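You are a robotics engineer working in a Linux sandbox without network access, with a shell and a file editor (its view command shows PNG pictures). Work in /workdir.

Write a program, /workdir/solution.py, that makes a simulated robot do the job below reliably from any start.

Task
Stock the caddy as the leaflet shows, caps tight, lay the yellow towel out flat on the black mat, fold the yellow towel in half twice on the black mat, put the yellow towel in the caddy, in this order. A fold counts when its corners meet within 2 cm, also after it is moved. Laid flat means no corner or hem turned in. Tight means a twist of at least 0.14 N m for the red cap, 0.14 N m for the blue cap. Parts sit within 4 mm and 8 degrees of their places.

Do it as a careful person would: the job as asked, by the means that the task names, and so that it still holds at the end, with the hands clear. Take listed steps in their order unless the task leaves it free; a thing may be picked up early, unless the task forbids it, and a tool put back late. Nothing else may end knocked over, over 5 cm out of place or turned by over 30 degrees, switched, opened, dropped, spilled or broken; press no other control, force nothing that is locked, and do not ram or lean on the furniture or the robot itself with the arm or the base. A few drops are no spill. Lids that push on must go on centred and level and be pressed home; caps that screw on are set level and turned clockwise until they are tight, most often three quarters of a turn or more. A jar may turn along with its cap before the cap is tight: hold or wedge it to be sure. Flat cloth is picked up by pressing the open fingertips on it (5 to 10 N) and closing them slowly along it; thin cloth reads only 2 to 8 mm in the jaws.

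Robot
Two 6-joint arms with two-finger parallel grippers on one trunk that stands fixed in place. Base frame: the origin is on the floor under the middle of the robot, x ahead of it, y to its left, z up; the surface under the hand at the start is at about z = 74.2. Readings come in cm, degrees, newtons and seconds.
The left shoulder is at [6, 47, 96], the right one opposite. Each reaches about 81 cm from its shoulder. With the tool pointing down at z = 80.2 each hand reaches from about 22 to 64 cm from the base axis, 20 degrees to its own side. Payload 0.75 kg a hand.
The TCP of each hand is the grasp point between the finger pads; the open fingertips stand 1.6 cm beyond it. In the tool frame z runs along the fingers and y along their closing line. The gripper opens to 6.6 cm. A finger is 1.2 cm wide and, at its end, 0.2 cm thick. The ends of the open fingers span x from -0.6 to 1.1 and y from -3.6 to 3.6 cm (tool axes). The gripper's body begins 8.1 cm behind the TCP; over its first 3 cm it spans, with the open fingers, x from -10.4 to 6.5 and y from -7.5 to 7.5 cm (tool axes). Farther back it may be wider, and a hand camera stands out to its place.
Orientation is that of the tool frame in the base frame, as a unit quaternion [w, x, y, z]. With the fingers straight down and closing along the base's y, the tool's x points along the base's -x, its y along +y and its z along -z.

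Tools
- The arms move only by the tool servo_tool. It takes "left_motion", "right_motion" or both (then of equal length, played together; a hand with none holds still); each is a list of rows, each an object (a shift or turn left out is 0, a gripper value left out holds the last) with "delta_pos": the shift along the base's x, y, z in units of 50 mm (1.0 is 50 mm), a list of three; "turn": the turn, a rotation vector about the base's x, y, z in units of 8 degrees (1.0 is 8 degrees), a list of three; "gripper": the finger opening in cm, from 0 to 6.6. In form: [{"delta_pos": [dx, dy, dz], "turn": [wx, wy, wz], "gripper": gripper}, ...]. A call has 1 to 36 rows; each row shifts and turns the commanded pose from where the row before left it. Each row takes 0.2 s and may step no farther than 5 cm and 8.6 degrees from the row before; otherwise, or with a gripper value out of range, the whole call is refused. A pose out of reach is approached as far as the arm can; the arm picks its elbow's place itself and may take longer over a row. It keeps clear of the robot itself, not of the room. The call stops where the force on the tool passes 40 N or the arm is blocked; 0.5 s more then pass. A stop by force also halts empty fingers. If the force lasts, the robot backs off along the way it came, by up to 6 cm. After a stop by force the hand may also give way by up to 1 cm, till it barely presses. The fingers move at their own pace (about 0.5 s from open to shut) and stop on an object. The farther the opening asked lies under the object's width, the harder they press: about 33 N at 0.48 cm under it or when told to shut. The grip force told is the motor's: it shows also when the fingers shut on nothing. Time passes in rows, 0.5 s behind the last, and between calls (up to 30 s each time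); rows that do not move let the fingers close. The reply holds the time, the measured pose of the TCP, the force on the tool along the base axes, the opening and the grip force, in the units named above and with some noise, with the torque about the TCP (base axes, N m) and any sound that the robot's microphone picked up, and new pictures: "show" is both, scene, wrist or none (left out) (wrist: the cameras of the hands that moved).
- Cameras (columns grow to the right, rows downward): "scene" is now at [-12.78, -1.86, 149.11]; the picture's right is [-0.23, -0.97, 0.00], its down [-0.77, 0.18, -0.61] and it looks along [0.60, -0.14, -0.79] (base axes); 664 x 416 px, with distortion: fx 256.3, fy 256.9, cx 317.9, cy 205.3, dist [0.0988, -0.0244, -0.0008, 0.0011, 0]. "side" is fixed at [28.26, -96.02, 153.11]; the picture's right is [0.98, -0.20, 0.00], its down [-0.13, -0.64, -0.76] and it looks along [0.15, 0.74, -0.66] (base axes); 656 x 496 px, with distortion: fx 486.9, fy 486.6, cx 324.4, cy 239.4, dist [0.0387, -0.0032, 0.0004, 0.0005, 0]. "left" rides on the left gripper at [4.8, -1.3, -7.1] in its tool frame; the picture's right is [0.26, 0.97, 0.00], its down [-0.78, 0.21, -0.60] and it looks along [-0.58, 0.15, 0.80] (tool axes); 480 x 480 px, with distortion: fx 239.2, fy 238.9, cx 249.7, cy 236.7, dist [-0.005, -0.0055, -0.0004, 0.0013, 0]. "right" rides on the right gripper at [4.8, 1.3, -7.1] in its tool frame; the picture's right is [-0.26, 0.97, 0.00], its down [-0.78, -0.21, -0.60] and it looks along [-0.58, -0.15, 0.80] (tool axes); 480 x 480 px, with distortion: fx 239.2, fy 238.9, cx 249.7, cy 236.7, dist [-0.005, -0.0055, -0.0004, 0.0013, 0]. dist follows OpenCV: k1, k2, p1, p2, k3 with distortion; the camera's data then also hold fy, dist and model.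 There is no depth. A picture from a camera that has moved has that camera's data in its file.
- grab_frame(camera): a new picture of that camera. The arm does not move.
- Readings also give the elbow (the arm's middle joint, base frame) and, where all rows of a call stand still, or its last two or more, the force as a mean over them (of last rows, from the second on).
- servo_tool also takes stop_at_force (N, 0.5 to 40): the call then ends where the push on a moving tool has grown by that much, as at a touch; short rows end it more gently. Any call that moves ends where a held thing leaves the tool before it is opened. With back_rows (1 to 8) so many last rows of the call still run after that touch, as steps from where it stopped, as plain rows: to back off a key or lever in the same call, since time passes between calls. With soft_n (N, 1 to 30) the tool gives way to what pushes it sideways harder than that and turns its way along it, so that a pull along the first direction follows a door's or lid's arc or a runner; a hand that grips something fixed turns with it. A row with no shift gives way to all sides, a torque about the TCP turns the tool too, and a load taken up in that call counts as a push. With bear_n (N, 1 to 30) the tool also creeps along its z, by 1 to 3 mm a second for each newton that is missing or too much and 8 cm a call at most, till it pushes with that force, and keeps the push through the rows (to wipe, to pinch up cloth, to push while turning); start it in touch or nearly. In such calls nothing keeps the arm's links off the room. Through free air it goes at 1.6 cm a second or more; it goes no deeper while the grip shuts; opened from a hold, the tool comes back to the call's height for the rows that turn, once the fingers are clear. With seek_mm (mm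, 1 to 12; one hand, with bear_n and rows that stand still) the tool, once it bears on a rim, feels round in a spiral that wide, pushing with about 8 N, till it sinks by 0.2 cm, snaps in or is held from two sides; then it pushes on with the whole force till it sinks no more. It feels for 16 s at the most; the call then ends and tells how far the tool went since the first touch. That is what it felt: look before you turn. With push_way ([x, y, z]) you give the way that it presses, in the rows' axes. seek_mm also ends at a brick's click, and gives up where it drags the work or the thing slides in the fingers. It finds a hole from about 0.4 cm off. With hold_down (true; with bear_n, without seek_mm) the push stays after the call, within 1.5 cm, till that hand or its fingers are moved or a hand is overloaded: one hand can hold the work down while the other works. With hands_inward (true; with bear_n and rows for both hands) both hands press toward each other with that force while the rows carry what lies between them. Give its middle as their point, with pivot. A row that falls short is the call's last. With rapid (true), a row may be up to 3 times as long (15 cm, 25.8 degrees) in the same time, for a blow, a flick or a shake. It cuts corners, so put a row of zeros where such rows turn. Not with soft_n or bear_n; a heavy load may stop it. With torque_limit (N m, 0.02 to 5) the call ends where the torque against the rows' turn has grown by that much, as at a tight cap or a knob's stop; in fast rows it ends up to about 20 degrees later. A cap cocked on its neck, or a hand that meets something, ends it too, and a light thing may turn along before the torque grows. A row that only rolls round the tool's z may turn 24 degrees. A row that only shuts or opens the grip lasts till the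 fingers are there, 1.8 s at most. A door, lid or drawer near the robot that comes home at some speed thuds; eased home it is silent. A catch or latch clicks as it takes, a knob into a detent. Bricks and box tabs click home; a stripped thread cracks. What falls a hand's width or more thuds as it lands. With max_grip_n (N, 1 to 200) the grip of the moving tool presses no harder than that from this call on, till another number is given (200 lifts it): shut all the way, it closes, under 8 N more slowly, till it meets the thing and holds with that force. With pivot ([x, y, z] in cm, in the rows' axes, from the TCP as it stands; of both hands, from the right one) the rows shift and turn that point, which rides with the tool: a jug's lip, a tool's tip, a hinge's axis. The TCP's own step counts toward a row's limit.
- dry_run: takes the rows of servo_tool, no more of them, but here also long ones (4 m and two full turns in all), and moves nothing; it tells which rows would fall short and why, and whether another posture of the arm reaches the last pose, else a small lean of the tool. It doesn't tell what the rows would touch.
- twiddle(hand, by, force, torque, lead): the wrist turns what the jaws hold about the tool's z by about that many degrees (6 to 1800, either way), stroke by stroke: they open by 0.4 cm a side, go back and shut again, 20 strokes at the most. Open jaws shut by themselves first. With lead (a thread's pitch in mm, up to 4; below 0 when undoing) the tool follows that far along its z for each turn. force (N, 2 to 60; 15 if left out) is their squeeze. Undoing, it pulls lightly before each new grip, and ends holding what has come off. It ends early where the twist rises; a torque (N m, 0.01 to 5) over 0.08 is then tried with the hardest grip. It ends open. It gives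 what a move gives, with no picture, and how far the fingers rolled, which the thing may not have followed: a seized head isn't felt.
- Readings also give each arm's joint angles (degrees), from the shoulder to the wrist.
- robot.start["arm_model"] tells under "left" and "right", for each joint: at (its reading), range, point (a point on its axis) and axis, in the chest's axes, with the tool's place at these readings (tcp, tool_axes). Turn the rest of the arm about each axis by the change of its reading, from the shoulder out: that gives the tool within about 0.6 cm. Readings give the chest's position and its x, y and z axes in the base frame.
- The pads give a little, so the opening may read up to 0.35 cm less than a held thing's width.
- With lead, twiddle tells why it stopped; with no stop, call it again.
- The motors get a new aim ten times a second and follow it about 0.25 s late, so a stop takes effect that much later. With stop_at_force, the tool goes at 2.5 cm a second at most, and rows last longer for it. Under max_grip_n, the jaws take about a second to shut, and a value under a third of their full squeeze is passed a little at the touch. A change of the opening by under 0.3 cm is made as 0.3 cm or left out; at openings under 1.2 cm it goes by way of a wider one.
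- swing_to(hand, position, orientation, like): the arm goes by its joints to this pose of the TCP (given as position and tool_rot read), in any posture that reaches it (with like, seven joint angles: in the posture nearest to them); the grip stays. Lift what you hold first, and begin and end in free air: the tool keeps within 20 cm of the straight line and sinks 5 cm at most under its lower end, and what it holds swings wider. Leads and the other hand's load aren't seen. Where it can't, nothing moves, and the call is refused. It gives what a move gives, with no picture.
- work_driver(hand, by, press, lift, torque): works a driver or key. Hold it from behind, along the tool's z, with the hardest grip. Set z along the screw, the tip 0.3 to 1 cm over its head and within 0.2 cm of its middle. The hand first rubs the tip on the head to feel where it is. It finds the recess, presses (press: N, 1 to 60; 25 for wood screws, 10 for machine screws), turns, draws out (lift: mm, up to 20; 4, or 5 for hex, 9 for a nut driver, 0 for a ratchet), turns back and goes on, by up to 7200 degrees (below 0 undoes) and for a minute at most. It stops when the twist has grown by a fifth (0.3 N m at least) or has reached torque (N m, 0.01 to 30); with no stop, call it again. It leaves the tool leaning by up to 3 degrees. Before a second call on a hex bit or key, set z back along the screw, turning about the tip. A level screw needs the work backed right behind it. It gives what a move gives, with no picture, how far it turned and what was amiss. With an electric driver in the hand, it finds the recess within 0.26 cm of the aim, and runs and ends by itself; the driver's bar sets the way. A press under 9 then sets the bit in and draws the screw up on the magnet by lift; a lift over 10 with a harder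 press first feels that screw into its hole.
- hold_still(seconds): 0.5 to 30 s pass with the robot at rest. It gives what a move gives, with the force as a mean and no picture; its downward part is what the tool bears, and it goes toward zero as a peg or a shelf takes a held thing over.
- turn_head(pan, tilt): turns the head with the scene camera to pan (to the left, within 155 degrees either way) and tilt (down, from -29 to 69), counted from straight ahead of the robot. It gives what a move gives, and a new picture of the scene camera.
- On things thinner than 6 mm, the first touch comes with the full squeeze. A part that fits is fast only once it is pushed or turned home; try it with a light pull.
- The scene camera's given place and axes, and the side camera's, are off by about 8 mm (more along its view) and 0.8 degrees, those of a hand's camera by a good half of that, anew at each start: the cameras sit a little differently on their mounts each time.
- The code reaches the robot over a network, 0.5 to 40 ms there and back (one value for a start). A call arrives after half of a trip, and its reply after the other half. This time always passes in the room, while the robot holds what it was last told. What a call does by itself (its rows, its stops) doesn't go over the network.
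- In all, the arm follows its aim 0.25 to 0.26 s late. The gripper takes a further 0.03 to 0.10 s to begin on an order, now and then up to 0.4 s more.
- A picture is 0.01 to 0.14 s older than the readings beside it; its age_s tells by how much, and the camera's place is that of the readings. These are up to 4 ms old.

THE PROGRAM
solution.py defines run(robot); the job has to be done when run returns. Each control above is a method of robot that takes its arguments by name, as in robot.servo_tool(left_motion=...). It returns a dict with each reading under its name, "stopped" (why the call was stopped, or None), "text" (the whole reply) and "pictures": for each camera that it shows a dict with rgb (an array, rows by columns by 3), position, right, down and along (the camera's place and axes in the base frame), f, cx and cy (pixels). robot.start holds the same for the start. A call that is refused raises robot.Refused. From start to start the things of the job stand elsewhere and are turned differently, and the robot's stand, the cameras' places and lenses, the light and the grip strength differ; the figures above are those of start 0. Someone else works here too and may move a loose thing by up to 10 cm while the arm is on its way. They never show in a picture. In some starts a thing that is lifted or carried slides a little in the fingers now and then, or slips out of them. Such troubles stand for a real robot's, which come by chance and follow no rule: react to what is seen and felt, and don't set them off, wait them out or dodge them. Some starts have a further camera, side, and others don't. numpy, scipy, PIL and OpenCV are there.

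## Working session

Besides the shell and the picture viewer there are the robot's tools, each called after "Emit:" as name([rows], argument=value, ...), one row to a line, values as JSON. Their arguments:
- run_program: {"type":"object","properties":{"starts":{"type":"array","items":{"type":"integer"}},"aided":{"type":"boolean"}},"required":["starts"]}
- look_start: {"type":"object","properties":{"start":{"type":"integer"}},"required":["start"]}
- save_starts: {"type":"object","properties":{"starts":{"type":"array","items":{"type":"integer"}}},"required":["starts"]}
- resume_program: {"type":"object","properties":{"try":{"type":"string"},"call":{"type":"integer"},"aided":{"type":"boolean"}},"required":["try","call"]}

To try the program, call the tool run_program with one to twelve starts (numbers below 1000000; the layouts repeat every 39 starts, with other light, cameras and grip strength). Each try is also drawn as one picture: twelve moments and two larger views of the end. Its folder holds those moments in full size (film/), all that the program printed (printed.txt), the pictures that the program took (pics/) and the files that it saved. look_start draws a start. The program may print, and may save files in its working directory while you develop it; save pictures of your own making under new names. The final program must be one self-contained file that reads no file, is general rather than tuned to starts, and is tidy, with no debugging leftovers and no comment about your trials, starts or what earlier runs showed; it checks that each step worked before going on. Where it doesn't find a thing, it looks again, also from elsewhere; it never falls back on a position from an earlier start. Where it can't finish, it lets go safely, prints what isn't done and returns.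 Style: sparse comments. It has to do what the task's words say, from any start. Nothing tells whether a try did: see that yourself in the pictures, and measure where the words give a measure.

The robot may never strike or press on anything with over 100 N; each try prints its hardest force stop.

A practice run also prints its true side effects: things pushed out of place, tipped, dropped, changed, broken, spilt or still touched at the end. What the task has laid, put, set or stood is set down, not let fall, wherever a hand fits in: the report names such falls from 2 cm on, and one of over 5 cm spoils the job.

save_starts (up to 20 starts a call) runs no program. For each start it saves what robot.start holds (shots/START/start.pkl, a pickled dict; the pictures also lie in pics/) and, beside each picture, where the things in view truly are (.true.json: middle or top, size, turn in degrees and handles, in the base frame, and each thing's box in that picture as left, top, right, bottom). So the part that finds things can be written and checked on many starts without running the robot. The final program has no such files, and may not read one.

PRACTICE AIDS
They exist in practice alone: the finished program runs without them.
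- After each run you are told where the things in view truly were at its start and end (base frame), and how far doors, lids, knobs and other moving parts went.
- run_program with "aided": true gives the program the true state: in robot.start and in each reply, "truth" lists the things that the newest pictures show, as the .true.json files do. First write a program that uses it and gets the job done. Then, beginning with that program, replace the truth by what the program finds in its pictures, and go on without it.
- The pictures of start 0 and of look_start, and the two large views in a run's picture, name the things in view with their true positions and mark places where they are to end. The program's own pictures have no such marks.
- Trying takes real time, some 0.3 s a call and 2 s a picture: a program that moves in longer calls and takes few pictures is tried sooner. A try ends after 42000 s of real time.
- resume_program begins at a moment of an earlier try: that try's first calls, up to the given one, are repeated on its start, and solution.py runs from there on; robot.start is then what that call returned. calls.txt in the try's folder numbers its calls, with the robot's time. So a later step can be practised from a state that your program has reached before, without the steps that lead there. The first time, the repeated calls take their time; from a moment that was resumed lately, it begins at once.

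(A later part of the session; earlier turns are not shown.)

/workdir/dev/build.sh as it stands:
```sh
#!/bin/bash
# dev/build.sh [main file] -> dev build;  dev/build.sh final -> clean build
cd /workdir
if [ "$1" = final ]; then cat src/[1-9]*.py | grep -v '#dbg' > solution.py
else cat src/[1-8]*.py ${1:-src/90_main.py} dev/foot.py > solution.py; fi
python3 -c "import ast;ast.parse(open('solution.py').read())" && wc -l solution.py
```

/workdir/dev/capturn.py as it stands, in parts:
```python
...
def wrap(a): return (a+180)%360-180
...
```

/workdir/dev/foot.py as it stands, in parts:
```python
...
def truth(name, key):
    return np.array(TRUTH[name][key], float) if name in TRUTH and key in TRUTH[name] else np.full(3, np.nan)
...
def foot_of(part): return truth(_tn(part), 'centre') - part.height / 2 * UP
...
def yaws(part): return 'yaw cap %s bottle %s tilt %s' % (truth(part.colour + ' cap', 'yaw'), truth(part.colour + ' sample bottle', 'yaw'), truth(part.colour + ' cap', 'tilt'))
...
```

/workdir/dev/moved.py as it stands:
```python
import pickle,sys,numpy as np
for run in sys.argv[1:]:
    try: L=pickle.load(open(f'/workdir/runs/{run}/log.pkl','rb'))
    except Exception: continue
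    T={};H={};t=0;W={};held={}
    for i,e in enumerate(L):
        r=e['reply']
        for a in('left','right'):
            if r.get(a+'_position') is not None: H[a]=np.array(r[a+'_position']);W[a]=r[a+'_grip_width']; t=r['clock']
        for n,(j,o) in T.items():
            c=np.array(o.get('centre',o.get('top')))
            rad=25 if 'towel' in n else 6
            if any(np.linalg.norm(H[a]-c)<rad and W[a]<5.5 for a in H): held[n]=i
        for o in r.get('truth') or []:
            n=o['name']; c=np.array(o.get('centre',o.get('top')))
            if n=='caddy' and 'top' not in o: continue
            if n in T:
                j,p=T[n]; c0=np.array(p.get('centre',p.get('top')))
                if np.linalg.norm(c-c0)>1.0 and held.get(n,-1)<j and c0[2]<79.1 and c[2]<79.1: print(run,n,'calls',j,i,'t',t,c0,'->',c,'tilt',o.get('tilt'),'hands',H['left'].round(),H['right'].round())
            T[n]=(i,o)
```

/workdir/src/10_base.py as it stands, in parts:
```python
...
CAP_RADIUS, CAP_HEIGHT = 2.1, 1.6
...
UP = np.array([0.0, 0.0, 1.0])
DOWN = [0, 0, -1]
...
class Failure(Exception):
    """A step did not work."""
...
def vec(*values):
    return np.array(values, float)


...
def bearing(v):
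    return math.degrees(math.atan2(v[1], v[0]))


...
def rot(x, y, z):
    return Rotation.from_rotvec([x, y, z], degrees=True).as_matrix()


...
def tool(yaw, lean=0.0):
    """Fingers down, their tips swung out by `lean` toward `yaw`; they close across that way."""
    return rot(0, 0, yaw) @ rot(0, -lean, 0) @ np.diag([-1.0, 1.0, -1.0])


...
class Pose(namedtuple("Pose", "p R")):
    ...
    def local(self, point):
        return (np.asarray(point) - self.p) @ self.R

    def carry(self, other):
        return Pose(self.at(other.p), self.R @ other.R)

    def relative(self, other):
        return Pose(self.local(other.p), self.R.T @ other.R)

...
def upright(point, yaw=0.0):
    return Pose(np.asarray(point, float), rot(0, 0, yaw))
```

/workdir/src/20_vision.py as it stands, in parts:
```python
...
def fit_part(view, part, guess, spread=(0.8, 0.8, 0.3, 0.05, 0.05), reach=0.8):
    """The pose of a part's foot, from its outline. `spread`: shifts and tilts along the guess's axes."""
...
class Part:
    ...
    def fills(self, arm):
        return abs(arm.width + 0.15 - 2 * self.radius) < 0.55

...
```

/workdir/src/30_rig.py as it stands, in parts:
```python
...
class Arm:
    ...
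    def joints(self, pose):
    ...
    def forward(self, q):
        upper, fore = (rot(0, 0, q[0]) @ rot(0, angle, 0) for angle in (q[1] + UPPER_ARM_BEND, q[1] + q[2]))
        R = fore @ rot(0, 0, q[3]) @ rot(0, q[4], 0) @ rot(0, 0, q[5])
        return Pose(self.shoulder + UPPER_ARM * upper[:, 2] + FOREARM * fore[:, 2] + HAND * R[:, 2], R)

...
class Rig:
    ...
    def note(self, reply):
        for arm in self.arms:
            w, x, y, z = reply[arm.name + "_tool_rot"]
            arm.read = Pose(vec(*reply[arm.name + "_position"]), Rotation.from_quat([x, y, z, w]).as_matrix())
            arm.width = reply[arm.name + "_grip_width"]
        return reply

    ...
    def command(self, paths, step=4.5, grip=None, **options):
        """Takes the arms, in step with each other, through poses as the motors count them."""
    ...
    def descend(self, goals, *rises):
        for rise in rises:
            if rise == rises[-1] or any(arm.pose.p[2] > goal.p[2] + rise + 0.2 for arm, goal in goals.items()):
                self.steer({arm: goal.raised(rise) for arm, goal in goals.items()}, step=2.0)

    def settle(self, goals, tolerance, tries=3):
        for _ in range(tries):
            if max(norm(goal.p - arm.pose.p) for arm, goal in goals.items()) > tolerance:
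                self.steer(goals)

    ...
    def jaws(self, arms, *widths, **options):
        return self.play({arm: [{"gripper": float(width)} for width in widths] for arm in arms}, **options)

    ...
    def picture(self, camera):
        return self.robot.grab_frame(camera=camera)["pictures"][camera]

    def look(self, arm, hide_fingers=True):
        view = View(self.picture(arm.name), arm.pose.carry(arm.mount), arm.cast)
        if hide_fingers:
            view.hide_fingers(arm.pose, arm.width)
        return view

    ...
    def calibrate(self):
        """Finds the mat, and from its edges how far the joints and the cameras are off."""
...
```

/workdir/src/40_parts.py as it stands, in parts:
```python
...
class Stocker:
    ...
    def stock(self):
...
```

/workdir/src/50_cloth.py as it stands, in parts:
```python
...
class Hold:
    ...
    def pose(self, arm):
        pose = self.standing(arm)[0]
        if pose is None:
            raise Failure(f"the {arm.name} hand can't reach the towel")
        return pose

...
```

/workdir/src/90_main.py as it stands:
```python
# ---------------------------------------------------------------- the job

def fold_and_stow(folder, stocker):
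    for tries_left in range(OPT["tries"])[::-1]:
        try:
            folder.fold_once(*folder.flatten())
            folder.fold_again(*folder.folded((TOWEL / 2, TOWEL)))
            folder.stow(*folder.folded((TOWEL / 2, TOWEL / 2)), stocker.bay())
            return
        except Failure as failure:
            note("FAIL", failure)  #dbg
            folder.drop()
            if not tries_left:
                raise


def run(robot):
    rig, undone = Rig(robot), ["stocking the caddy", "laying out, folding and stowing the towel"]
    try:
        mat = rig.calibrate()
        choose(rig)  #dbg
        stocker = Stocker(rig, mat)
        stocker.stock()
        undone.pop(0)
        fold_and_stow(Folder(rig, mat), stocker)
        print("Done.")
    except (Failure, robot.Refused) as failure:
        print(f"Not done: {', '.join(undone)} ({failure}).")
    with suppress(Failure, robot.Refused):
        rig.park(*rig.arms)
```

```bash
cd /workdir
cat > dev/e17.py <<'E'
def rel(part):
    c, b = truth(part.colour + ' cap', 'yaw'), truth(part.colour + ' sample bottle', 'yaw')
    return float(c), float(b)
class Stocker2(Stocker):
    def twist(self, arm, held, angle, force, **more):
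        cap, lag = arm.pose.carry(held), arm.joints(arm.aim) - arm.joints(arm.pose)
        path = [arm.forward(arm.joints(Pose(cap.p, cap.R @ rot(0, 0, -turn)).carry(cap.relative(arm.pose))) + lag)
                for turn in [0, *np.linspace(0, angle, math.ceil(angle / 8) + 1)]]
        was = rel(self.part)
        reply = self.rig.command({arm: path}, bear_n=force, push_way=DOWN, hold_down=True, **more)
        now = rel(self.part)
        dc, db = (was[0] - now[0] + 60) % 360 - 60, wrap(was[1] - now[1])
        self.total += dc - db
        note("twist", angle, force, "J6 %d" % arm.joints(arm.read)[5], "%d/%d tot %d" % (dc, db, self.total), "Mz", reply[arm.name + "_torque"][2], vec(*reply[arm.name + "_torque"][:2]), *np.round(reply[arm.name + "_ft_force"]).astype(int), arm.width,
             "z", (foot_of(self.part) - foot_of(Part(self.part.colour, "bottle")))[2], (reply["stopped"] or "")[:50])
        return None if reply["stopped"] else reply[arm.name + "_torque"][2]

    def regrip(self, arm, part, held, to=-160):
        rig, guess, back = self.rig, arm.pose.carry(held).p, -to + arm.joints(arm.aim)[5]
        rig.jaws([arm], 6.0)
        rig.command({arm: [Pose(arm.aim.p + UP, arm.aim.R @ rot(0, 0, -back * k)) for k in (0.5, 1, 1)]}, rapid=True)
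        yaw = bearing(arm.pose.R[:, 1]) - 90
        foot, quality = fit_part(rig.look(arm, False), part, upright(guess, yaw), (0.3, 0.3, 0.3, 1, 1), 0.5)
        foot = foot.p if quality > 0.5 else guess
        goal = {arm: Pose(foot + CAP_HEIGHT * UP, tool(yaw))}
        rig.descend(goal, 0.0)
        rig.settle(goal, 0.15)
        rig.jaws([arm], 0, max_grip_n=200)
        note("regrip", foot - guess, quality, foot[2] - self.wells[part.colour][2], arm.pose.local(foot), "true", foot_of(part) - foot_of(Part(part.colour, "bottle")), yaws(part))
        if not part.fills(arm):
            raise Failure(f"the {part.name} is not in the fingers")
        return Pose(vec(0, 0, CAP_HEIGHT), tool(0))

    def tighten(self, arm, part, held):
        rig = self.rig
        self.part, self.total = part, 0
        v = (int(abs(rig.left.offsets[5]) * 1e6) + 2 * (part.colour == "blue")) % 4
        note("variant", v)
        rig.jaws([arm], 0, max_grip_n=200)
        self.twist(arm, held, 150, 6)
        if v in (0, 1):
            for _ in range(3):
                held = self.regrip(arm, part, held)
                for _ in range(5):
                    if self.twist(arm, held, 56, (3, 7)[v]) is None or arm.width < 3.9:
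                        break
        elif v == 2:
            held = self.regrip(arm, part, held, 0)
            for _ in range(5):
                was = rel(part)
                reply = rig.note(rig.robot.twiddle(hand=arm.name, by=180, force=20, torque=0.2, lead=3))
                arm.aim = arm.read
                rig.picture(arm.name)
                now = rel(part)
                dc, db = (was[0] - now[0] + 60) % 360 - 60, (was[1] - now[1] + 60) % 360 - 60
                self.total += dc - db
                note("twiddle", "%d/%d tot %d" % (dc, db, self.total), "z", (foot_of(part) - foot_of(Part(part.colour, "bottle")))[2], reply["clock"], reply["stopped"], "|", reply["text"].split("\n")[0][:250])
        else:
            for _ in range(7):
                held = self.regrip(arm, part, held, -48)
                for _ in range(2):
                    if self.twist(arm, held, 48, 12) is None or arm.width < 3.9:
                        break
        note("final")
        for force in (15, 21, 27, 27):
            held = self.regrip(arm, part, held, -40)
            for _ in range(3):
                torque = self.twist(arm, held, 24, force)
                if torque is None or arm.width < 3.95 or torque > 0.45:
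                    break
        return arm.pose.carry(held).p

def run(robot):
    rig = Rig(robot)
    mat = rig.calibrate()
    try:
        Stocker2(rig, mat).stock()
    except Failure as f:
        note("FAIL", f)
E
dev/build.sh dev/e17.py
```

```text
1622 solution.py
```

Emit:
run_program(starts=[4,6,22,23,24,25,26,27], aided=true)

```text
start 4: the program ran to its end; ended at 440 s after 345 calls; force stops 0; side effects: none; picture: runs/037_start4/film.png
truly, at the start (base frame, cm): red sample bottle middle [33.3, 25.0, 78.3], turned 37.0 degrees; blue sample bottle middle [41.6, 32.3, 78.3], turned -90.0 degrees; red cap middle [46.0, 18.0, 74.8], turned -131.0 degrees; blue cap middle [33.6, 36.6, 74.8], turned -18.0 degrees; yellow towel middle [57.4, 28.3, 76.0], its own corners [[51.9, 26.6, 74.1], [56.5, 15.9, 74.7], [59.7, 19.6, 74.9], [55.7, 43.0, 75.0]], 19% lying open; black mat top [44.5, -8.0, 74.2], turned -90.0 degrees; caddy top [38.0, -44.5, 74.4], turned -90.0 degrees
truly, at the end (base frame, cm): red sample bottle middle [53.1, -38.8, 78.7], turned -134.0 degrees; blue sample bottle middle [53.1, -50.3, 78.7], turned -81.0 degrees; red cap middle [53.1, -38.8, 82.5], turned 56.0 degrees; blue cap middle [53.1, -50.3, 82.5], turned -4.0 degrees; yellow towel middle [57.4, 28.3, 76.0], its own corners [[51.9, 26.6, 74.1], [56.5, 15.9, 74.7], [59.7, 19.6, 74.9], [55.7, 43.0, 75.0]], 19% lying open; black mat top [44.5, -8.0, 74.2], turned -90.0 degrees; caddy top [38.6, -44.4, 74.4], turned -90.0 degrees; caddy middle [42.1, -44.5, 75.8], turned -90.0 degrees

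start 6: the program ran to its end; ended at 424 s after 341 calls; force stops 0; side effects: none; picture: runs/037_start6/film.png
truly, at the start (base frame, cm): red sample bottle middle [29.8, 21.8, 78.3], turned 11.0 degrees; blue sample bottle middle [39.7, 29.8, 78.3], turned -56.0 degrees; red cap middle [31.0, 34.3, 74.8], turned -59.0 degrees; blue cap middle [40.0, 20.2, 74.8], turned -78.0 degrees; yellow towel middle [59.3, 28.3, 76.1], its own corners [[53.6, 28.9, 74.1], [55.2, 17.6, 74.1], [57.2, 19.9, 75.5], [63.5, 42.7, 74.1]], 19% lying open; black mat top [44.5, -8.0, 74.2], turned -90.0 degrees; caddy top [38.0, -44.5, 74.4], turned -90.0 degrees
truly, at the end (base frame, cm): red sample bottle middle [53.1, -38.6, 78.7], turned 152.0 degrees; blue sample bottle middle [53.1, -50.3, 78.7], turned -81.0 degrees; red cap middle [53.1, -38.6, 82.6], turned 131.0 degrees; blue cap middle [53.1, -50.3, 82.6], turned 14.0 degrees; yellow towel middle [59.3, 28.3, 76.1], its own corners [[53.6, 28.9, 74.1], [55.2, 17.6, 74.1], [57.2, 19.9, 75.5], [63.5, 42.7, 74.1]], 19% lying open; black mat top [44.5, -8.0, 74.2], turned -90.0 degrees; caddy top [38.6, -44.3, 74.4], turned -90.0 degrees; caddy middle [42.1, -44.4, 75.8], turned -90.0 degrees

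start 22: the program ran to its end; ended at 301 s after 251 calls; force stops 0; side effects: none; picture: runs/037_start22/film.png
truly, at the start (base frame, cm): red sample bottle middle [41.3, 9.7, 78.3], turned 156.0 degrees; blue sample bottle middle [39.6, 19.5, 78.3], turned -61.0 degrees; red cap middle [39.4, 32.5, 74.8], turned -79.0 degrees; blue cap middle [29.4, 9.7, 74.8], turned -121.0 degrees; yellow towel middle [57.7, 20.7, 76.2], its own corners [[52.1, 21.3, 74.1], [51.9, 10.5, 74.1], [54.9, 12.0, 76.1], [60.3, 33.6, 74.1]], 19% lying open; black mat top [44.5, -18.0, 74.2], turned -90.0 degrees; caddy top [38.0, -54.5, 74.4], turned -90.0 degrees
truly, at the end (base frame, cm): red sample bottle middle [56.4, -50.9, 78.7], turned 157.0 degrees; blue sample bottle middle [54.5, -62.4, 78.7], turned -168.0 degrees; red cap middle [56.4, -50.9, 82.6], turned 31.0 degrees; blue cap middle [29.4, 9.7, 74.8], turned -121.0 degrees; yellow towel middle [57.7, 20.7, 76.2], its own corners [[52.1, 21.3, 74.1], [51.9, 10.5, 74.1], [54.9, 12.0, 76.1], [60.3, 33.6, 74.1]], 19% lying open; black mat top [44.5, -18.0, 74.2], turned -90.0 degrees; caddy top [41.1, -54.3, 74.4], turned -100.0 degrees; caddy middle [44.6, -54.9, 75.8], turned -100.0 degrees

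start 23: the program ran to its end; ended at 431 s after 345 calls; force stops 0; side effects: none; picture: runs/037_start23/film.png
truly, at the start (base frame, cm): red sample bottle middle [42.9, 28.7, 78.3], turned 147.0 degrees; blue sample bottle middle [31.1, 21.5, 78.3], turned -81.0 degrees; red cap middle [33.1, 32.1, 74.8], turned 64.0 degrees; blue cap middle [33.2, 40.8, 74.8], turned 119.0 degrees; yellow towel middle [55.0, 29.2, 76.0], its own corners [[48.7, 30.5, 74.1], [47.2, 20.1, 74.9], [54.8, 19.3, 75.4], [58.1, 43.1, 74.1]], 22% lying open; black mat top [44.5, -8.0, 74.2], turned -90.0 degrees; caddy top [38.0, -44.5, 74.4], turned -90.0 degrees
truly, at the end (base frame, cm): red sample bottle middle [53.2, -38.6, 78.7], turned 138.0 degrees; blue sample bottle middle [53.1, -50.3, 78.7], turned -93.0 degrees; red cap middle [53.2, -38.6, 82.6], turned -161.0 degrees; blue cap middle [53.1, -50.3, 82.5], turned 96.0 degrees; yellow towel middle [55.0, 29.2, 76.0], its own corners [[48.7, 30.5, 74.1], [47.2, 20.1, 74.9], [54.8, 19.3, 75.4], [58.1, 43.1, 74.1]], 22% lying open; black mat top [44.5, -8.0, 74.2], turned -90.0 degrees; caddy top [38.7, -44.3, 74.4], turned -90.0 degrees; caddy middle [42.2, -44.4, 75.8], turned -90.0 degrees

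start 24: the program ran to its end; ended at 528 s after 302 calls; force stops 1, the hardest at 40 N; side effects: none; picture: runs/037_start24/film.png
truly, at the start (base frame, cm): red sample bottle middle [38.5, 32.3, 78.3], turned -18.0 degrees; blue sample bottle middle [37.0, 21.0, 78.3], turned -171.0 degrees; red cap middle [29.4, 24.4, 74.8], turned 111.0 degrees; blue cap middle [44.4, 17.6, 74.8], turned 71.0 degrees; yellow towel middle [55.8, 27.0, 75.9], its own corners [[50.1, 24.7, 74.1], [55.4, 14.7, 74.1], [60.0, 19.6, 76.6], [53.3, 38.3, 74.1]], 20% lying open; black mat top [44.5, -13.0, 74.2], turned -90.0 degrees; caddy top [38.0, -49.5, 74.4], turned -90.0 degrees
truly, at the end (base frame, cm): red sample bottle middle [53.0, -43.7, 78.7], turned -12.0 degrees; blue sample bottle middle [52.9, -55.3, 78.7], turned -104.0 degrees; red cap middle [53.0, -43.7, 82.6], turned -82.0 degrees; blue cap middle [52.9, -55.3, 82.9], turned -170.0 degrees; yellow towel middle [55.8, 27.0, 75.9], its own corners [[50.1, 24.7, 74.1], [55.4, 14.7, 74.1], [60.0, 19.6, 76.6], [53.3, 38.3, 74.1]], 20% lying open; black mat top [44.5, -13.0, 74.2], turned -90.0 degrees; caddy top [38.4, -49.4, 74.4], turned -91.0 degrees; caddy middle [41.9, -49.5, 75.8], turned -91.0 degrees

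start 25: the program ran to its end; ended at 502 s after 300 calls; force stops 0; side effects: none; picture: runs/037_start25/film.png
truly, at the start (base frame, cm): red sample bottle middle [41.9, 18.0, 78.3], turned -86.0 degrees; blue sample bottle middle [32.4, 37.8, 78.3], turned 116.0 degrees; red cap middle [37.8, 26.8, 74.8], turned -93.0 degrees; blue cap middle [29.7, 27.8, 74.8], turned 62.0 degrees; yellow towel middle [53.9, 26.9, 76.1], its own corners [[48.6, 25.5, 74.1], [51.9, 15.4, 74.1], [55.7, 17.9, 75.3], [49.7, 38.5, 74.1]], 19% lying open; black mat top [44.5, -8.0, 74.2], turned -90.0 degrees; caddy top [38.0, -44.5, 74.4], turned -90.0 degrees
truly, at the end (base frame, cm): red sample bottle middle [53.2, -38.8, 78.7], turned 148.0 degrees; blue sample bottle middle [53.2, -50.4, 78.7], turned 113.0 degrees; red cap middle [53.2, -38.8, 82.5], turned 128.0 degrees; blue cap middle [53.2, -50.4, 82.6], turned 146.0 degrees; yellow towel middle [53.9, 26.9, 76.1], its own corners [[48.6, 25.5, 74.1], [51.9, 15.4, 74.1], [55.7, 17.9, 75.3], [49.7, 38.5, 74.1]], 19% lying open; black mat top [44.5, -8.0, 74.2], turned -90.0 degrees; caddy top [38.7, -44.5, 74.4], turned -90.0 degrees; caddy middle [42.2, -44.5, 75.8], turned -90.0 degrees

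start 26: the program ran to its end; ended at 282 s after 217 calls; force stops 0; side effects: none; picture: runs/037_start26/film.png
truly, at the start (base frame, cm): red sample bottle middle [45.5, 9.1, 78.3], turned -8.0 degrees; blue sample bottle middle [42.4, 27.7, 78.3], turned -114.0 degrees; red cap middle [41.0, 18.7, 74.8], turned -18.0 degrees; blue cap middle [32.4, 16.0, 74.8], turned -156.0 degrees; yellow towel middle [64.1, 17.5, 76.0], its own corners [[57.9, 17.9, 74.1], [59.8, 6.8, 74.1], [61.4, 10.0, 76.3], [67.3, 31.7, 74.2]], 19% lying open; black mat top [49.5, -18.0, 74.2], turned -90.0 degrees; caddy top [43.0, -54.5, 74.4], turned -90.0 degrees
truly, at the end (base frame, cm): red sample bottle middle [59.0, -49.2, 78.7], turned -176.0 degrees; blue sample bottle middle [58.3, -60.8, 78.7], turned 135.0 degrees; red cap middle [59.0, -49.2, 82.5], turned 175.0 degrees; blue cap middle [32.4, 16.0, 74.8], turned -156.0 degrees; yellow towel middle [64.1, 17.5, 76.0], its own corners [[57.9, 17.9, 74.1], [59.8, 6.8, 74.1], [61.4, 10.0, 76.3], [67.3, 31.7, 74.2]], 19% lying open; black mat top [49.5, -18.0, 74.2], turned -90.0 degrees; caddy top [44.2, -54.1, 74.4], turned -94.0 degrees; caddy middle [47.7, -54.3, 75.8], turned -94.0 degrees

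start 27: the program ran to its end; ended at 516 s after 302 calls; force stops 2, the hardest at 47 N; side effects: none; picture: runs/037_start27/film.png
truly, at the start (base frame, cm): red sample bottle middle [41.4, 20.5, 78.3], turned -48.0 degrees; blue sample bottle middle [28.3, 37.1, 78.3], turned -22.0 degrees; red cap middle [39.0, 41.6, 74.8], turned 138.0 degrees; blue cap middle [28.1, 18.9, 74.8], turned 165.0 degrees; yellow towel middle [52.6, 31.1, 76.2], its own corners [[46.6, 30.0, 74.1], [52.2, 20.9, 74.1], [54.8, 21.6, 76.7], [52.8, 44.8, 74.2]], 21% lying open; black mat top [44.5, -8.0, 74.2], turned -90.0 degrees; caddy top [38.0, -44.5, 74.4], turned -90.0 degrees
truly, at the end (base frame, cm): red sample bottle middle [53.0, -38.6, 78.7], turned 136.0 degrees; blue sample bottle middle [52.8, -50.2, 78.7], turned -67.0 degrees; red cap middle [53.0, -38.6, 82.5], turned -64.0 degrees; blue cap middle [52.8, -50.2, 82.6], turned -92.0 degrees; yellow towel middle [52.6, 31.1, 76.2], its own corners [[46.6, 30.0, 74.1], [52.2, 20.9, 74.1], [54.8, 21.6, 76.7], [52.8, 44.8, 74.2]], 21% lying open; black mat top [44.5, -8.0, 74.2], turned -90.0 degrees; caddy top [38.4, -44.4, 74.4], turned -90.0 degrees; caddy middle [41.9, -44.4, 75.8], turned -90.0 degrees
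```

```bash
cd /workdir; for s in 4 6 22 23; do echo == $s; grep -E '^[0-9]+ (variant|twist|twiddle|final|capped|FAIL|EXC)' runs/037_start$s/notes.txt | sed -e 's/yaw cap/c/; s/bottle/b/; s/\.00//g; s/twist //; s/tot //' | cut -c1-130; done
```

```text
== 4
131 variant 1
133 150 6 J6 144 149/6 143 Mz 0.06 [-0.01 0.19] 6 0 10 4.08 z 7.80 
142 56 7 J6 -101 57/5 195 Mz 0.11 [-0.27 0.69] 1 -1 11 4.08 z 7.70 
143 56 7 J6 -45 57/-1 253 Mz 0.03 [0.05 0.54] 0 0 10 4.08 z 7.80 
144 56 7 J6 10 57/0 310 Mz 0.04 [-0.24 0.45] -2 -2 10 4.05 z 7.70 
145 56 7 J6 67 55/3 362 Mz 0.11 [-0.28 0.02] -15 -3 10 4.08 z 7.60 
146 56 7 J6 123 58/0 420 Mz 0.09 [-0.15 0.40] -8 -3 9 4.08 z 7.60 
153 56 7 J6 -104 56/3 473 Mz 0.11 [-0.22 0.01] -6 -1 9 4.08 z 7.60 
154 56 7 J6 -48 56/0 529 Mz 0 [-0.13 0.41] 3 0 11 4.08 z 7.50 
155 56 7 J6 7 55/32 552 Mz 0.15 [0 0.57] 2 0 12 4.08 z 7.50 
156 56 7 J6 63 56/46 562 Mz 0.25 [-0.12 0.11] -9 -3 9 4.08 z 7.50 
157 56 7 J6 119 56/55 563 Mz 0.30 [0.20 0.37] -10 -3 13 4.08 z 7.50 
165 56 7 J6 -104 55/5 613 Mz 0.08 [-0.31 0.54] 2 2 11 4.08 z 7.40 
166 56 7 J6 -49 55/18 650 Mz 0.23 [-0.11 0.87] 5 2 11 4.08 z 7.40 
167 56 7 J6 8 57/50 657 Mz 0.10 [-0.21 0.39] 0 0 12 4.05 z 7.40 
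168 56 7 J6 63 54/48 663 Mz 0.27 [-0.34 0.37] -8 -3 13 4.08 z 7.30 
169 56 7 J6 120 58/57 664 Mz 0.17 [-0.04 0.59] -9 -1 10 4.08 z 7.40 
169 final
176 24 15 J6 -16 23/4 683 Mz 0.04 [0.01 0.47] -8 -1 18 4.05 z 7.30 
177 24 15 J6 6 23/2 704 Mz 0.32 [0.33 -0.07] -11 -2 16 4.05 z 7.40 
178 24 15 J6 30 24/20 708 Mz 0.39 [0.20 -0.10] -17 -4 15 4.05 z 7.40 
184 24 21 J6 -18 21/21 708 Mz 0.41 [0.44 0.97] -10 -2 24 4.08 z 7.40 
185 24 21 J6 6 25/24 709 Mz 0.33 [0.29 0.63] -8 0 21 4.08 z 7.30 
186 24 21 J6 29 22/20 711 Mz 0.50 [-0.05 0.14] -13 -3 21 4.08 z 7.40 
194 24 27 J6 -20 20/16 715 Mz 0.64 [0.52 1.40] -10 -4 32 4.08 z 7.30 
202 24 27 J6 -20 16/12 719 Mz 0.68 [0.60 1.42] -11 -4 32 4.08 z 7.30 
205 capped [0.03 -0.04 3.84] [0 -0.01] 1 true [0 0 7.30] [0.33 0.01 -3.25] c 56.0 b -135.0 tilt 0.0
245 variant 3
247 150 6 J6 145 150/6 144 Mz 0.09 [-0.13 0.32] 3 0 12 4.08 z 7.80 
253 48 12 J6 2 47/0 191 Mz 0.08 [-0.02 0.39] -2 0 13 4.05 z 7.80 
254 48 12 J6 50 49/2 238 Mz 0.04 [-0.10 -0.18] -10 1 12 4.05 z 7.70 
261 48 12 J6 0 47/2 283 Mz 0.01 [0.08 0.14] -4 0 14 4.08 z 7.70 
262 48 12 J6 47 48/3 328 Mz 0.11 [-0.13 0.28] -6 -1 15 4.08 z 7.70 
270 48 12 J6 0 46/2 372 Mz 0.03 [-0.07 0.42] -2 0 12 4.08 z 7.70 
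271 48 12 J6 48 48/0 420 Mz 0.03 [-0.08 0.05] -8 0 14 4.08 z 7.50 
280 48 12 J6 -1 46/23 443 Mz 0.19 [0.31 0.48] -4 0 12 4.08 z 7.60 
281 48 12 J6 45 47/44 446 Mz 0.31 [-0.17 0.20] -11 -1 14 4.08 z 7.60 
288 48 12 J6 0 45/4 487 Mz 0.04 [0.03 0.36] -6 -1 13 4.08 z 7.50 
289 48 12 J6 46 45/11 521 Mz 0.40 [-0.07 0.36] -11 -1 15 4.08 z 7.50 
296 48 12 J6 0 48/2 567 Mz 0.03 [0.06 0.45] -4 0 12 4.08 z 7.50 
297 48 12 J6 47 46/6 607 Mz 0.12 [-0.21 0.11] -15 0 15 4.08 z 7.50 
306 48 12 J6 0 46/0 653 Mz 0.02 [-0.01 0.48] -4 -2 13 4.08 z 7.40 
307 48 12 J6 46 42/5 690 Mz 0.24 [-0.33 0.34] -10 -2 16 4.08 z 7.40 
307 final
315 24 15 J6 -17 24/4 710 Mz 0.19 [0.27 0.64] -4 1 18 4.08 z 7.30 
316 24 15 J6 5 23/12 721 Mz 0.34 [0.22 0.52] -4 2 15 4.08 z 7.30 
317 24 15 J6 29 21/17 725 Mz 0.29 [0.08 0.32] -10 1 16 4.08 z 7.30 
324 24 21 J6 -18 22/21 726 Mz 0.36 [0.62 0.90] -5 0 25 4.08 z 7.30 
325 24 21 J6 6 24/24 726 Mz 0.27 [0.46 0.30] -7 -1 20 4.08 z 7.30 
326 24 21 J6 29 23/23 726 Mz 0.39 [-0.12 0.39] -9 -1 21 4.08 z 7.30 
334 24 27 J6 -19 19/19 726 Mz 0.69 [0.64 1.22] -10 -1 30 4.05 z 7.30 
341 24 27 J6 -20 19/19 726 Mz 0.78 [0.94 1.15] -14 0 34 4.05 z 7.30 
344 capped [0.12 -0.03 3.84] [-0.02 -0] 1 true [0 0 7.30] [0.63 -0.01 -3.25] c -4.0 b -81.0 tilt 0.0
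== 6
132 variant 1
134 150 6 J6 147 149/8 141 Mz 0.08 [0.04 -0.27] -8 0 9 4.08 z 7.80 
141 56 7 J6 -103 55/0 196 Mz 0.05 [-0.17 0.23] 1 0 10 4.08 z 7.70 
142 56 7 J6 -47 57/1 252 Mz 0.04 [-0.07 0.35] 4 1 10 4.08 z 7.70 
143 56 7 J6 9 56/1 307 Mz 0.02 [0.04 -0.10] -2 -2 7 4.05 z 7.70 
144 56 7 J6 65 54/33 328 Mz 0.19 [-0.22 0.34] 0 -2 12 4.05 z 7.70 
145 56 7 J6 121 57/49 336 Mz 0.17 [0.10 0.21] -11 -3 9 4.05 z 7.70 
154 56 7 J6 -105 55/3 388 Mz 0.06 [-0.24 0.34] 4 2 10 4.10 z 7.60 
155 56 7 J6 -50 55/14 429 Mz 0.03 [-0.08 0.27] 3 1 8 4.10 z 7.60 
156 56 7 J6 5 54/46 437 Mz 0.13 [-0.28 0.35] 5 0 12 4.10 z 7.60 
157 56 7 J6 63 57/48 446 Mz 0.17 [-0.04 0.06] -6 -2 7 4.10 z 7.50 
158 56 7 J6 119 55/39 462 Mz 0.19 [0.10 0.16] -11 -2 10 4.10 z 7.60 
167 56 7 J6 -106 54/7 509 Mz 0.19 [-0.31 0.55] 0 -1 12 4.10 z 7.50 
168 56 7 J6 -51 54/42 521 Mz 0.31 [0.08 0.27] -5 0 11 4.10 z 7.50 
169 56 7 J6 7 58/49 530 Mz 0.11 [-0.12 0.38] -4 -1 9 4.10 z 7.50 
170 56 7 J6 63 54/33 551 Mz 0.17 [-0.16 0.11] -13 -3 7 4.10 z 7.40 
171 56 7 J6 119 56/31 576 Mz 0.14 [-0.17 0.35] -8 -2 9 4.12 z 7.40 
171 final
178 24 15 J6 -18 22/19 579 Mz 0.26 [0.29 0.87] -9 -2 21 4.10 z 7.50 
179 24 15 J6 5 24/23 580 Mz 0.28 [0.19 0.13] -12 -4 14 4.10 z 7.50 
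180 24 15 J6 29 23/22 581 Mz 0.35 [-0.02 0.54] -8 -3 17 4.10 z 7.50 
187 24 21 J6 -16 25/4 602 Mz 0.06 [0.06 0.61] -9 -2 21 4.10 z 7.40 
188 24 21 J6 6 23/11 614 Mz 0.27 [0.03 0.69] -9 -3 22 4.08 z 7.40 
189 24 21 J6 29 20/6 628 Mz 0.34 [-0.16 0.25] -12 -4 19 4.10 z 7.30 
198 24 27 J6 -20 20/7 641 Mz 0.56 [0.27 1.10] -9 -2 31 4.10 z 7.40 
207 24 27 J6 -18 21/8 654 Mz 0.25 [0.24 0.93] -10 -3 28 4.10 z 7.30 
208 24 27 J6 3 22/19 657 Mz 0.53 [0.17 0.73] -13 -4 28 4.08 z 7.30 
211 capped [0.07 0.06 3.86] [0.01 -0.01] 0.98 true [0 0 7.40] [0.43 0.11 -3.25] c 130.0 b 152.0 tilt 0.0
245 variant 3
247 150 6 J6 147 149/4 145 Mz 0.09 [-0.03 -0.29] -6 1 10 4.08 z 7.80 
253 48 12 J6 0 49/3 191 Mz 0.06 [0.06 0.37] -3 0 15 4.10 z 7.80 
254 48 12 J6 48 48/17 222 Mz 0.18 [-0.13 0.58] -6 -1 12 4.10 z 7.70 
261 48 12 J6 0 47/5 264 Mz 0 [0.17 0.37] -2 1 14 4.08 z 7.70 
262 48 12 J6 46 45/11 298 Mz 0.19 [-0.03 -0.01] -13 0 12 4.10 z 7.70 
268 48 12 J6 -1 47/3 342 Mz 0.19 [0.41 0.47] -2 0 18 4.08 z 7.60 
269 48 12 J6 47 48/43 347 Mz 0.14 [0.06 0.48] -3 0 12 4.08 z 7.60 
277 48 12 J6 0 47/3 391 Mz -0.01 [0.11 0.37] -2 -1 15 4.08 z 7.60 
278 48 12 J6 47 44/9 426 Mz 0.32 [-0.08 0.22] -10 -2 12 4.10 z 7.60 
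286 48 12 J6 0 47/-1 474 Mz 0 [0.10 -0.07] -6 0 12 4.08 z 7.60 
287 48 12 J6 47 46/9 511 Mz 0.20 [0.32 -0.16] -10 -1 12 4.08 z 7.50 
296 48 12 J6 -1 46/46 511 Mz 0.23 [0.38 0.50] -1 -1 14 4.10 z 7.50 
297 48 12 J6 46 48/48 511 Mz 0.17 [-0.03 0.44] -9 -1 13 4.10 z 7.50 
304 48 12 J6 -1 47/3 555 Mz 0.18 [0.16 0.48] -1 1 15 4.10 z 7.50 
305 48 12 J6 46 47/26 576 Mz 0.34 [0.25 -0.06] -12 0 14 4.10 z 7.50 
305 final
313 24 15 J6 -17 22/3 595 Mz 0.06 [0.33 0.57] -9 1 18 4.08 z 7.40 
314 24 15 J6 5 22/12 605 Mz 0.42 [0.35 0.40] -5 0 17 4.08 z 7.40 
315 24 15 J6 30 25/23 607 Mz 0.14 [-0.02 0.54] -11 -1 16 4.08 z 7.40 
323 24 21 J6 -19 21/5 623 Mz 0.50 [0.39 0.62] -20 1 26 4.10 z 7.40 
332 24 27 J6 -18 13/13 623 Mz 0.47 [0.49 0.73] -8 0 26 4.30 z 7.40 
337 FAIL the blue cap is not in the fingers
341 FAIL the blue cap is not in the fingers
== 22
136 variant 3
138 150 6 J6 146 150/9 141 Mz 0.07 [-0.17 -0.35] -9 0 8 4.08 z 7.80 
146 48 12 J6 0 47/1 187 Mz 0.04 [0.04 0.29] 1 -1 14 4.05 z 7.80 
147 48 12 J6 48 48/1 234 Mz 0.11 [-0.13 0.02] -8 -1 15 4.05 z 7.80 
156 48 12 J6 0 46/3 277 Mz 0.12 [0.05 0.40] -1 0 13 4.05 z 7.70 
157 48 12 J6 46 46/26 297 Mz 0.35 [-0.25 0.39] -3 -1 15 4.05 z 7.70 
165 48 12 J6 0 48/2 343 Mz 0 [0.09 0.40] -2 -1 14 4.08 z 7.60 
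166 48 12 J6 44 39/18 364 Mz 0.45 [-0.32 0.58] -8 -3 15 4.10 z 7.60 
175 48 12 J6 -1 47/9 402 Mz 0.04 [-0.01 0.39] -9 1 11 4.10 z 7.60 
176 48 12 J6 45 38/6 434 Mz 0.21 [-0.07 -0.06] -15 0 11 4.08 z 7.60 
183 48 12 J6 -2 29/28 435 Mz 0.33 [-0.31 -0.04] -3 0 13 4.24 z 7.60 
184 48 12 J6 46 30/11 454 Mz 0.22 [-0.36 0.14] -7 -4 14 3.86 z 7.50 
193 48 12 J6 -1 34/30 458 Mz 0.18 [0.11 0.06] -6 2 12 4.29 z 7.60 
194 48 12 J6 45 32/32 458 Mz 0.32 [-0.17 0.21] -7 0 14 4.29 z 7.60 
203 48 12 J6 -2 44/44 458 Mz 0.32 [-0.23 0.48] -7 2 14 4.51 z 7.50 
204 48 12 J6 46 33/33 458 Mz 0.29 [-0.30 0.20] -8 0 12 4.27 z 7.60 
204 final
213 24 15 J6 -17 21/8 471 Mz 0.31 [0.36 0.58] -5 0 19 4.08 z 7.50 
214 24 15 J6 6 24/22 473 Mz 0.28 [0.02 0.59] -5 0 15 4.10 z 7.50 
215 24 15 J6 31 20/3 490 Mz 0.24 [-0.19 0.32] -10 0 14 4.08 z 7.50 
223 24 21 J6 -17 22/6 506 Mz 0.29 [0.40 0.66] -7 0 22 4.08 z 7.50 
224 24 21 J6 6 23/10 519 Mz 0.39 [0.02 0.58] -4 -1 22 4.08 z 7.50 
225 24 21 J6 31 20/19 520 Mz 0.30 [-0.24 0.28] -14 -1 20 4.10 z 7.50 
233 24 27 J6 -20 20/8 532 Mz 0.56 [0.48 0.91] -10 -2 30 4.08 z 7.50 
242 24 27 J6 -17 22/4 550 Mz 0.35 [0.38 0.77] -12 0 23 4.08 z 7.40 
243 24 27 J6 7 24/4 570 Mz 0.28 [0.19 0.57] -15 1 28 4.08 z 7.50 
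244 24 27 J6 31 23/3 590 Mz 0.29 [-0.28 0.52] -16 1 26 4.10 z 7.40 
247 capped [4.06 -2.73 4.08] [0.03 -0.03] 1 true [0 0 7.40] [3.93 -2.19 -3.25] c 31.0 b 157.0 tilt 0.0
247 FAIL the red cap doesn't sit on its b
251 FAIL the red cap doesn't sit on its b
== 23
133 variant 1
135 150 6 J6 150 149/7 142 Mz 0.06 [-0.02 -0.27] -6 -1 8 4.06 z 7.80 
144 56 7 J6 -103 56/2 196 Mz 0.07 [-0.21 0.42] 2 0 11 4.06 z 7.80 
145 56 7 J6 -47 57/0 253 Mz 0.09 [-0.09 0.25] -1 -2 10 4.06 z 7.70 
146 56 7 J6 9 57/1 309 Mz -0.02 [-0.02 0.34] -1 0 10 4.06 z 7.60 
147 56 7 J6 65 56/3 362 Mz -0.02 [-0.15 0.29] -6 -2 11 4.06 z 7.60 
148 56 7 J6 122 56/2 416 Mz 0.06 [-0.05 0.07] -8 0 8 4.06 z 7.60 
154 56 7 J6 -106 54/6 464 Mz 0.33 [-0.16 0.31] 1 -1 10 4.10 z 7.60 
155 56 7 J6 -49 56/47 473 Mz 0.26 [0.02 0.49] -1 -1 12 4.10 z 7.50 
156 56 7 J6 7 56/56 473 Mz 0.26 [-0.10 -0.04] -5 -2 8 4.10 z 7.50 
157 56 7 J6 63 56/42 487 Mz 0.22 [-0.35 0.49] -8 -3 11 4.10 z 7.60 
158 56 7 J6 120 57/55 489 Mz 0.14 [-0.09 0.65] -5 -2 10 4.10 z 7.50 
167 56 7 J6 -104 49/49 489 Mz 0.12 [-0.19 0.29] 0 0 6 4.29 z 7.50 
168 56 7 J6 -48 52/52 489 Mz 0.13 [0.12 0.26] 2 0 10 4.29 z 7.50 
169 56 7 J6 7 54/54 489 Mz 0.22 [-0.28 0.46] 3 0 13 4.29 z 7.50 
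170 56 7 J6 64 54/54 489 Mz 0.27 [-0.19 0.06] -7 -2 8 4.29 z 7.60 
171 56 7 J6 120 54/54 489 Mz 0.19 [-0.07 0.18] -9 -2 9 4.29 z 7.50 
171 final
178 24 15 J6 -17 22/6 505 Mz 0.37 [0.46 0.78] -6 -2 21 4.06 z 7.50 
179 24 15 J6 7 25/18 512 Mz 0.33 [0.49 0.52] -5 -2 19 4.06 z 7.50 
180 24 15 J6 31 24/19 517 Mz 0.31 [0.32 0.01] -13 -3 14 4.06 z 7.50 
187 24 21 J6 -18 21/21 517 Mz 0.41 [0.28 1.09] -9 -2 25 4.06 z 7.50 
188 24 21 J6 5 25/24 518 Mz 0.32 [0.12 0.55] -12 -2 20 4.06 z 7.50 
189 24 21 J6 29 23/24 517 Mz 0.43 [-0.24 0.78] -8 -2 24 4.06 z 7.50 
197 24 27 J6 -16 21/5 533 Mz 0.19 [0.26 0.88] -9 -3 25 4.10 z 7.50 
198 24 27 J6 5 21/13 541 Mz 0.51 [0.05 0.85] -14 -3 28 4.06 z 7.50 
205 24 27 J6 -16 23/2 562 Mz 0.10 [0.11 0.73] -9 -1 24 4.06 z 7.40 
206 24 27 J6 5 21/9 574 Mz 0.63 [0.40 0.55] -20 -6 29 4.06 z 7.50 
209 capped [0.08 0.05 3.96] [-0.02 0.01] 1 true [0 0 7.40] [0.43 0.11 -3.25] c -161.0 b 138.0 tilt 0.0
243 variant 3
245 150 6 J6 150 149/6 143 Mz 0.09 [0.07 0.24] 3 0 11 4.10 z 7.80 
254 48 12 J6 1 48/1 190 Mz 0.04 [0.09 0.28] -4 0 13 4.06 z 7.70 
255 48 12 J6 49 44/4 230 Mz 0.19 [-0.21 0.07] -8 -1 15 4.06 z 7.70 
261 48 12 J6 0 47/2 275 Mz 0 [0.13 0.31] -6 -1 13 4.06 z 7.70 
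262 48 12 J6 45 45/5 315 Mz 0.42 [0 0.14] -8 0 16 4.06 z 7.70 
269 48 12 J6 0 48/2 361 Mz 0.01 [0.12 0.39] -1 -1 16 4.06 z 7.60 
270 48 12 J6 47 43/13 391 Mz 0.20 [-0.16 0.26] -4 -2 14 4.06 z 7.60 
279 48 12 J6 -1 46/7 430 Mz 0.20 [0.23 0.01] -13 1 13 4.06 z 7.50 
280 48 12 J6 46 48/9 469 Mz 0.23 [0 0.01] -15 1 12 4.06 z 7.60 
288 48 12 J6 0 46/6 509 Mz 0.12 [0.18 0.48] -3 0 14 4.06 z 7.50 
289 48 12 J6 47 48/30 527 Mz 0.16 [-0.08 0.13] -14 1 10 4.06 z 7.50 
298 48 12 J6 0 48/3 572 Mz 0.03 [0.03 0.39] -7 0 12 4.06 z 7.40 
299 48 12 J6 45 45/8 609 Mz 0.44 [-0.15 0.43] -10 -1 16 4.06 z 7.40 
306 48 12 J6 -2 45/7 647 Mz 0.28 [0.36 0.15] -9 0 11 4.06 z 7.40 
307 48 12 J6 46 49/32 664 Mz 0.22 [0.24 0.21] -11 0 13 4.06 z 7.40 
307 final
313 24 15 J6 -18 21/8 677 Mz 0.35 [0.67 0.83] -8 0 22 4.06 z 7.40 
314 24 15 J6 5 24/24 677 Mz 0.36 [0.55 0.11] -14 1 17 4.06 z 7.40 
315 24 15 J6 29 24/24 677 Mz 0.39 [0.04 0.36] -14 0 16 4.06 z 7.40 
324 24 21 J6 -19 21/16 682 Mz 0.48 [0.56 0.68] -14 -1 26 4.10 z 7.40 
332 24 27 J6 -18 21/16 687 Mz 0.45 [0.73 1.08] -12 -1 31 4.06 z 7.30 
333 24 27 J6 5 24/23 688 Mz 0.44 [0.44 0.82] -10 -1 29 4.06 z 7.40 
334 24 27 J6 29 23/22 689 Mz 0.58 [0.01 0.74] -16 0 29 4.06 z 7.40 
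341 24 27 J6 -19 20/9 700 Mz 0.50 [0.61 1.10] -14 -1 29 4.10 z 7.40 
344 capped [0.10 -0.03 3.87] [-0.01 0.01] 1 true [0 0 7.30] [0.63 -0.01 -3.25] c 96.0 b -93.0 tilt 0.0
```

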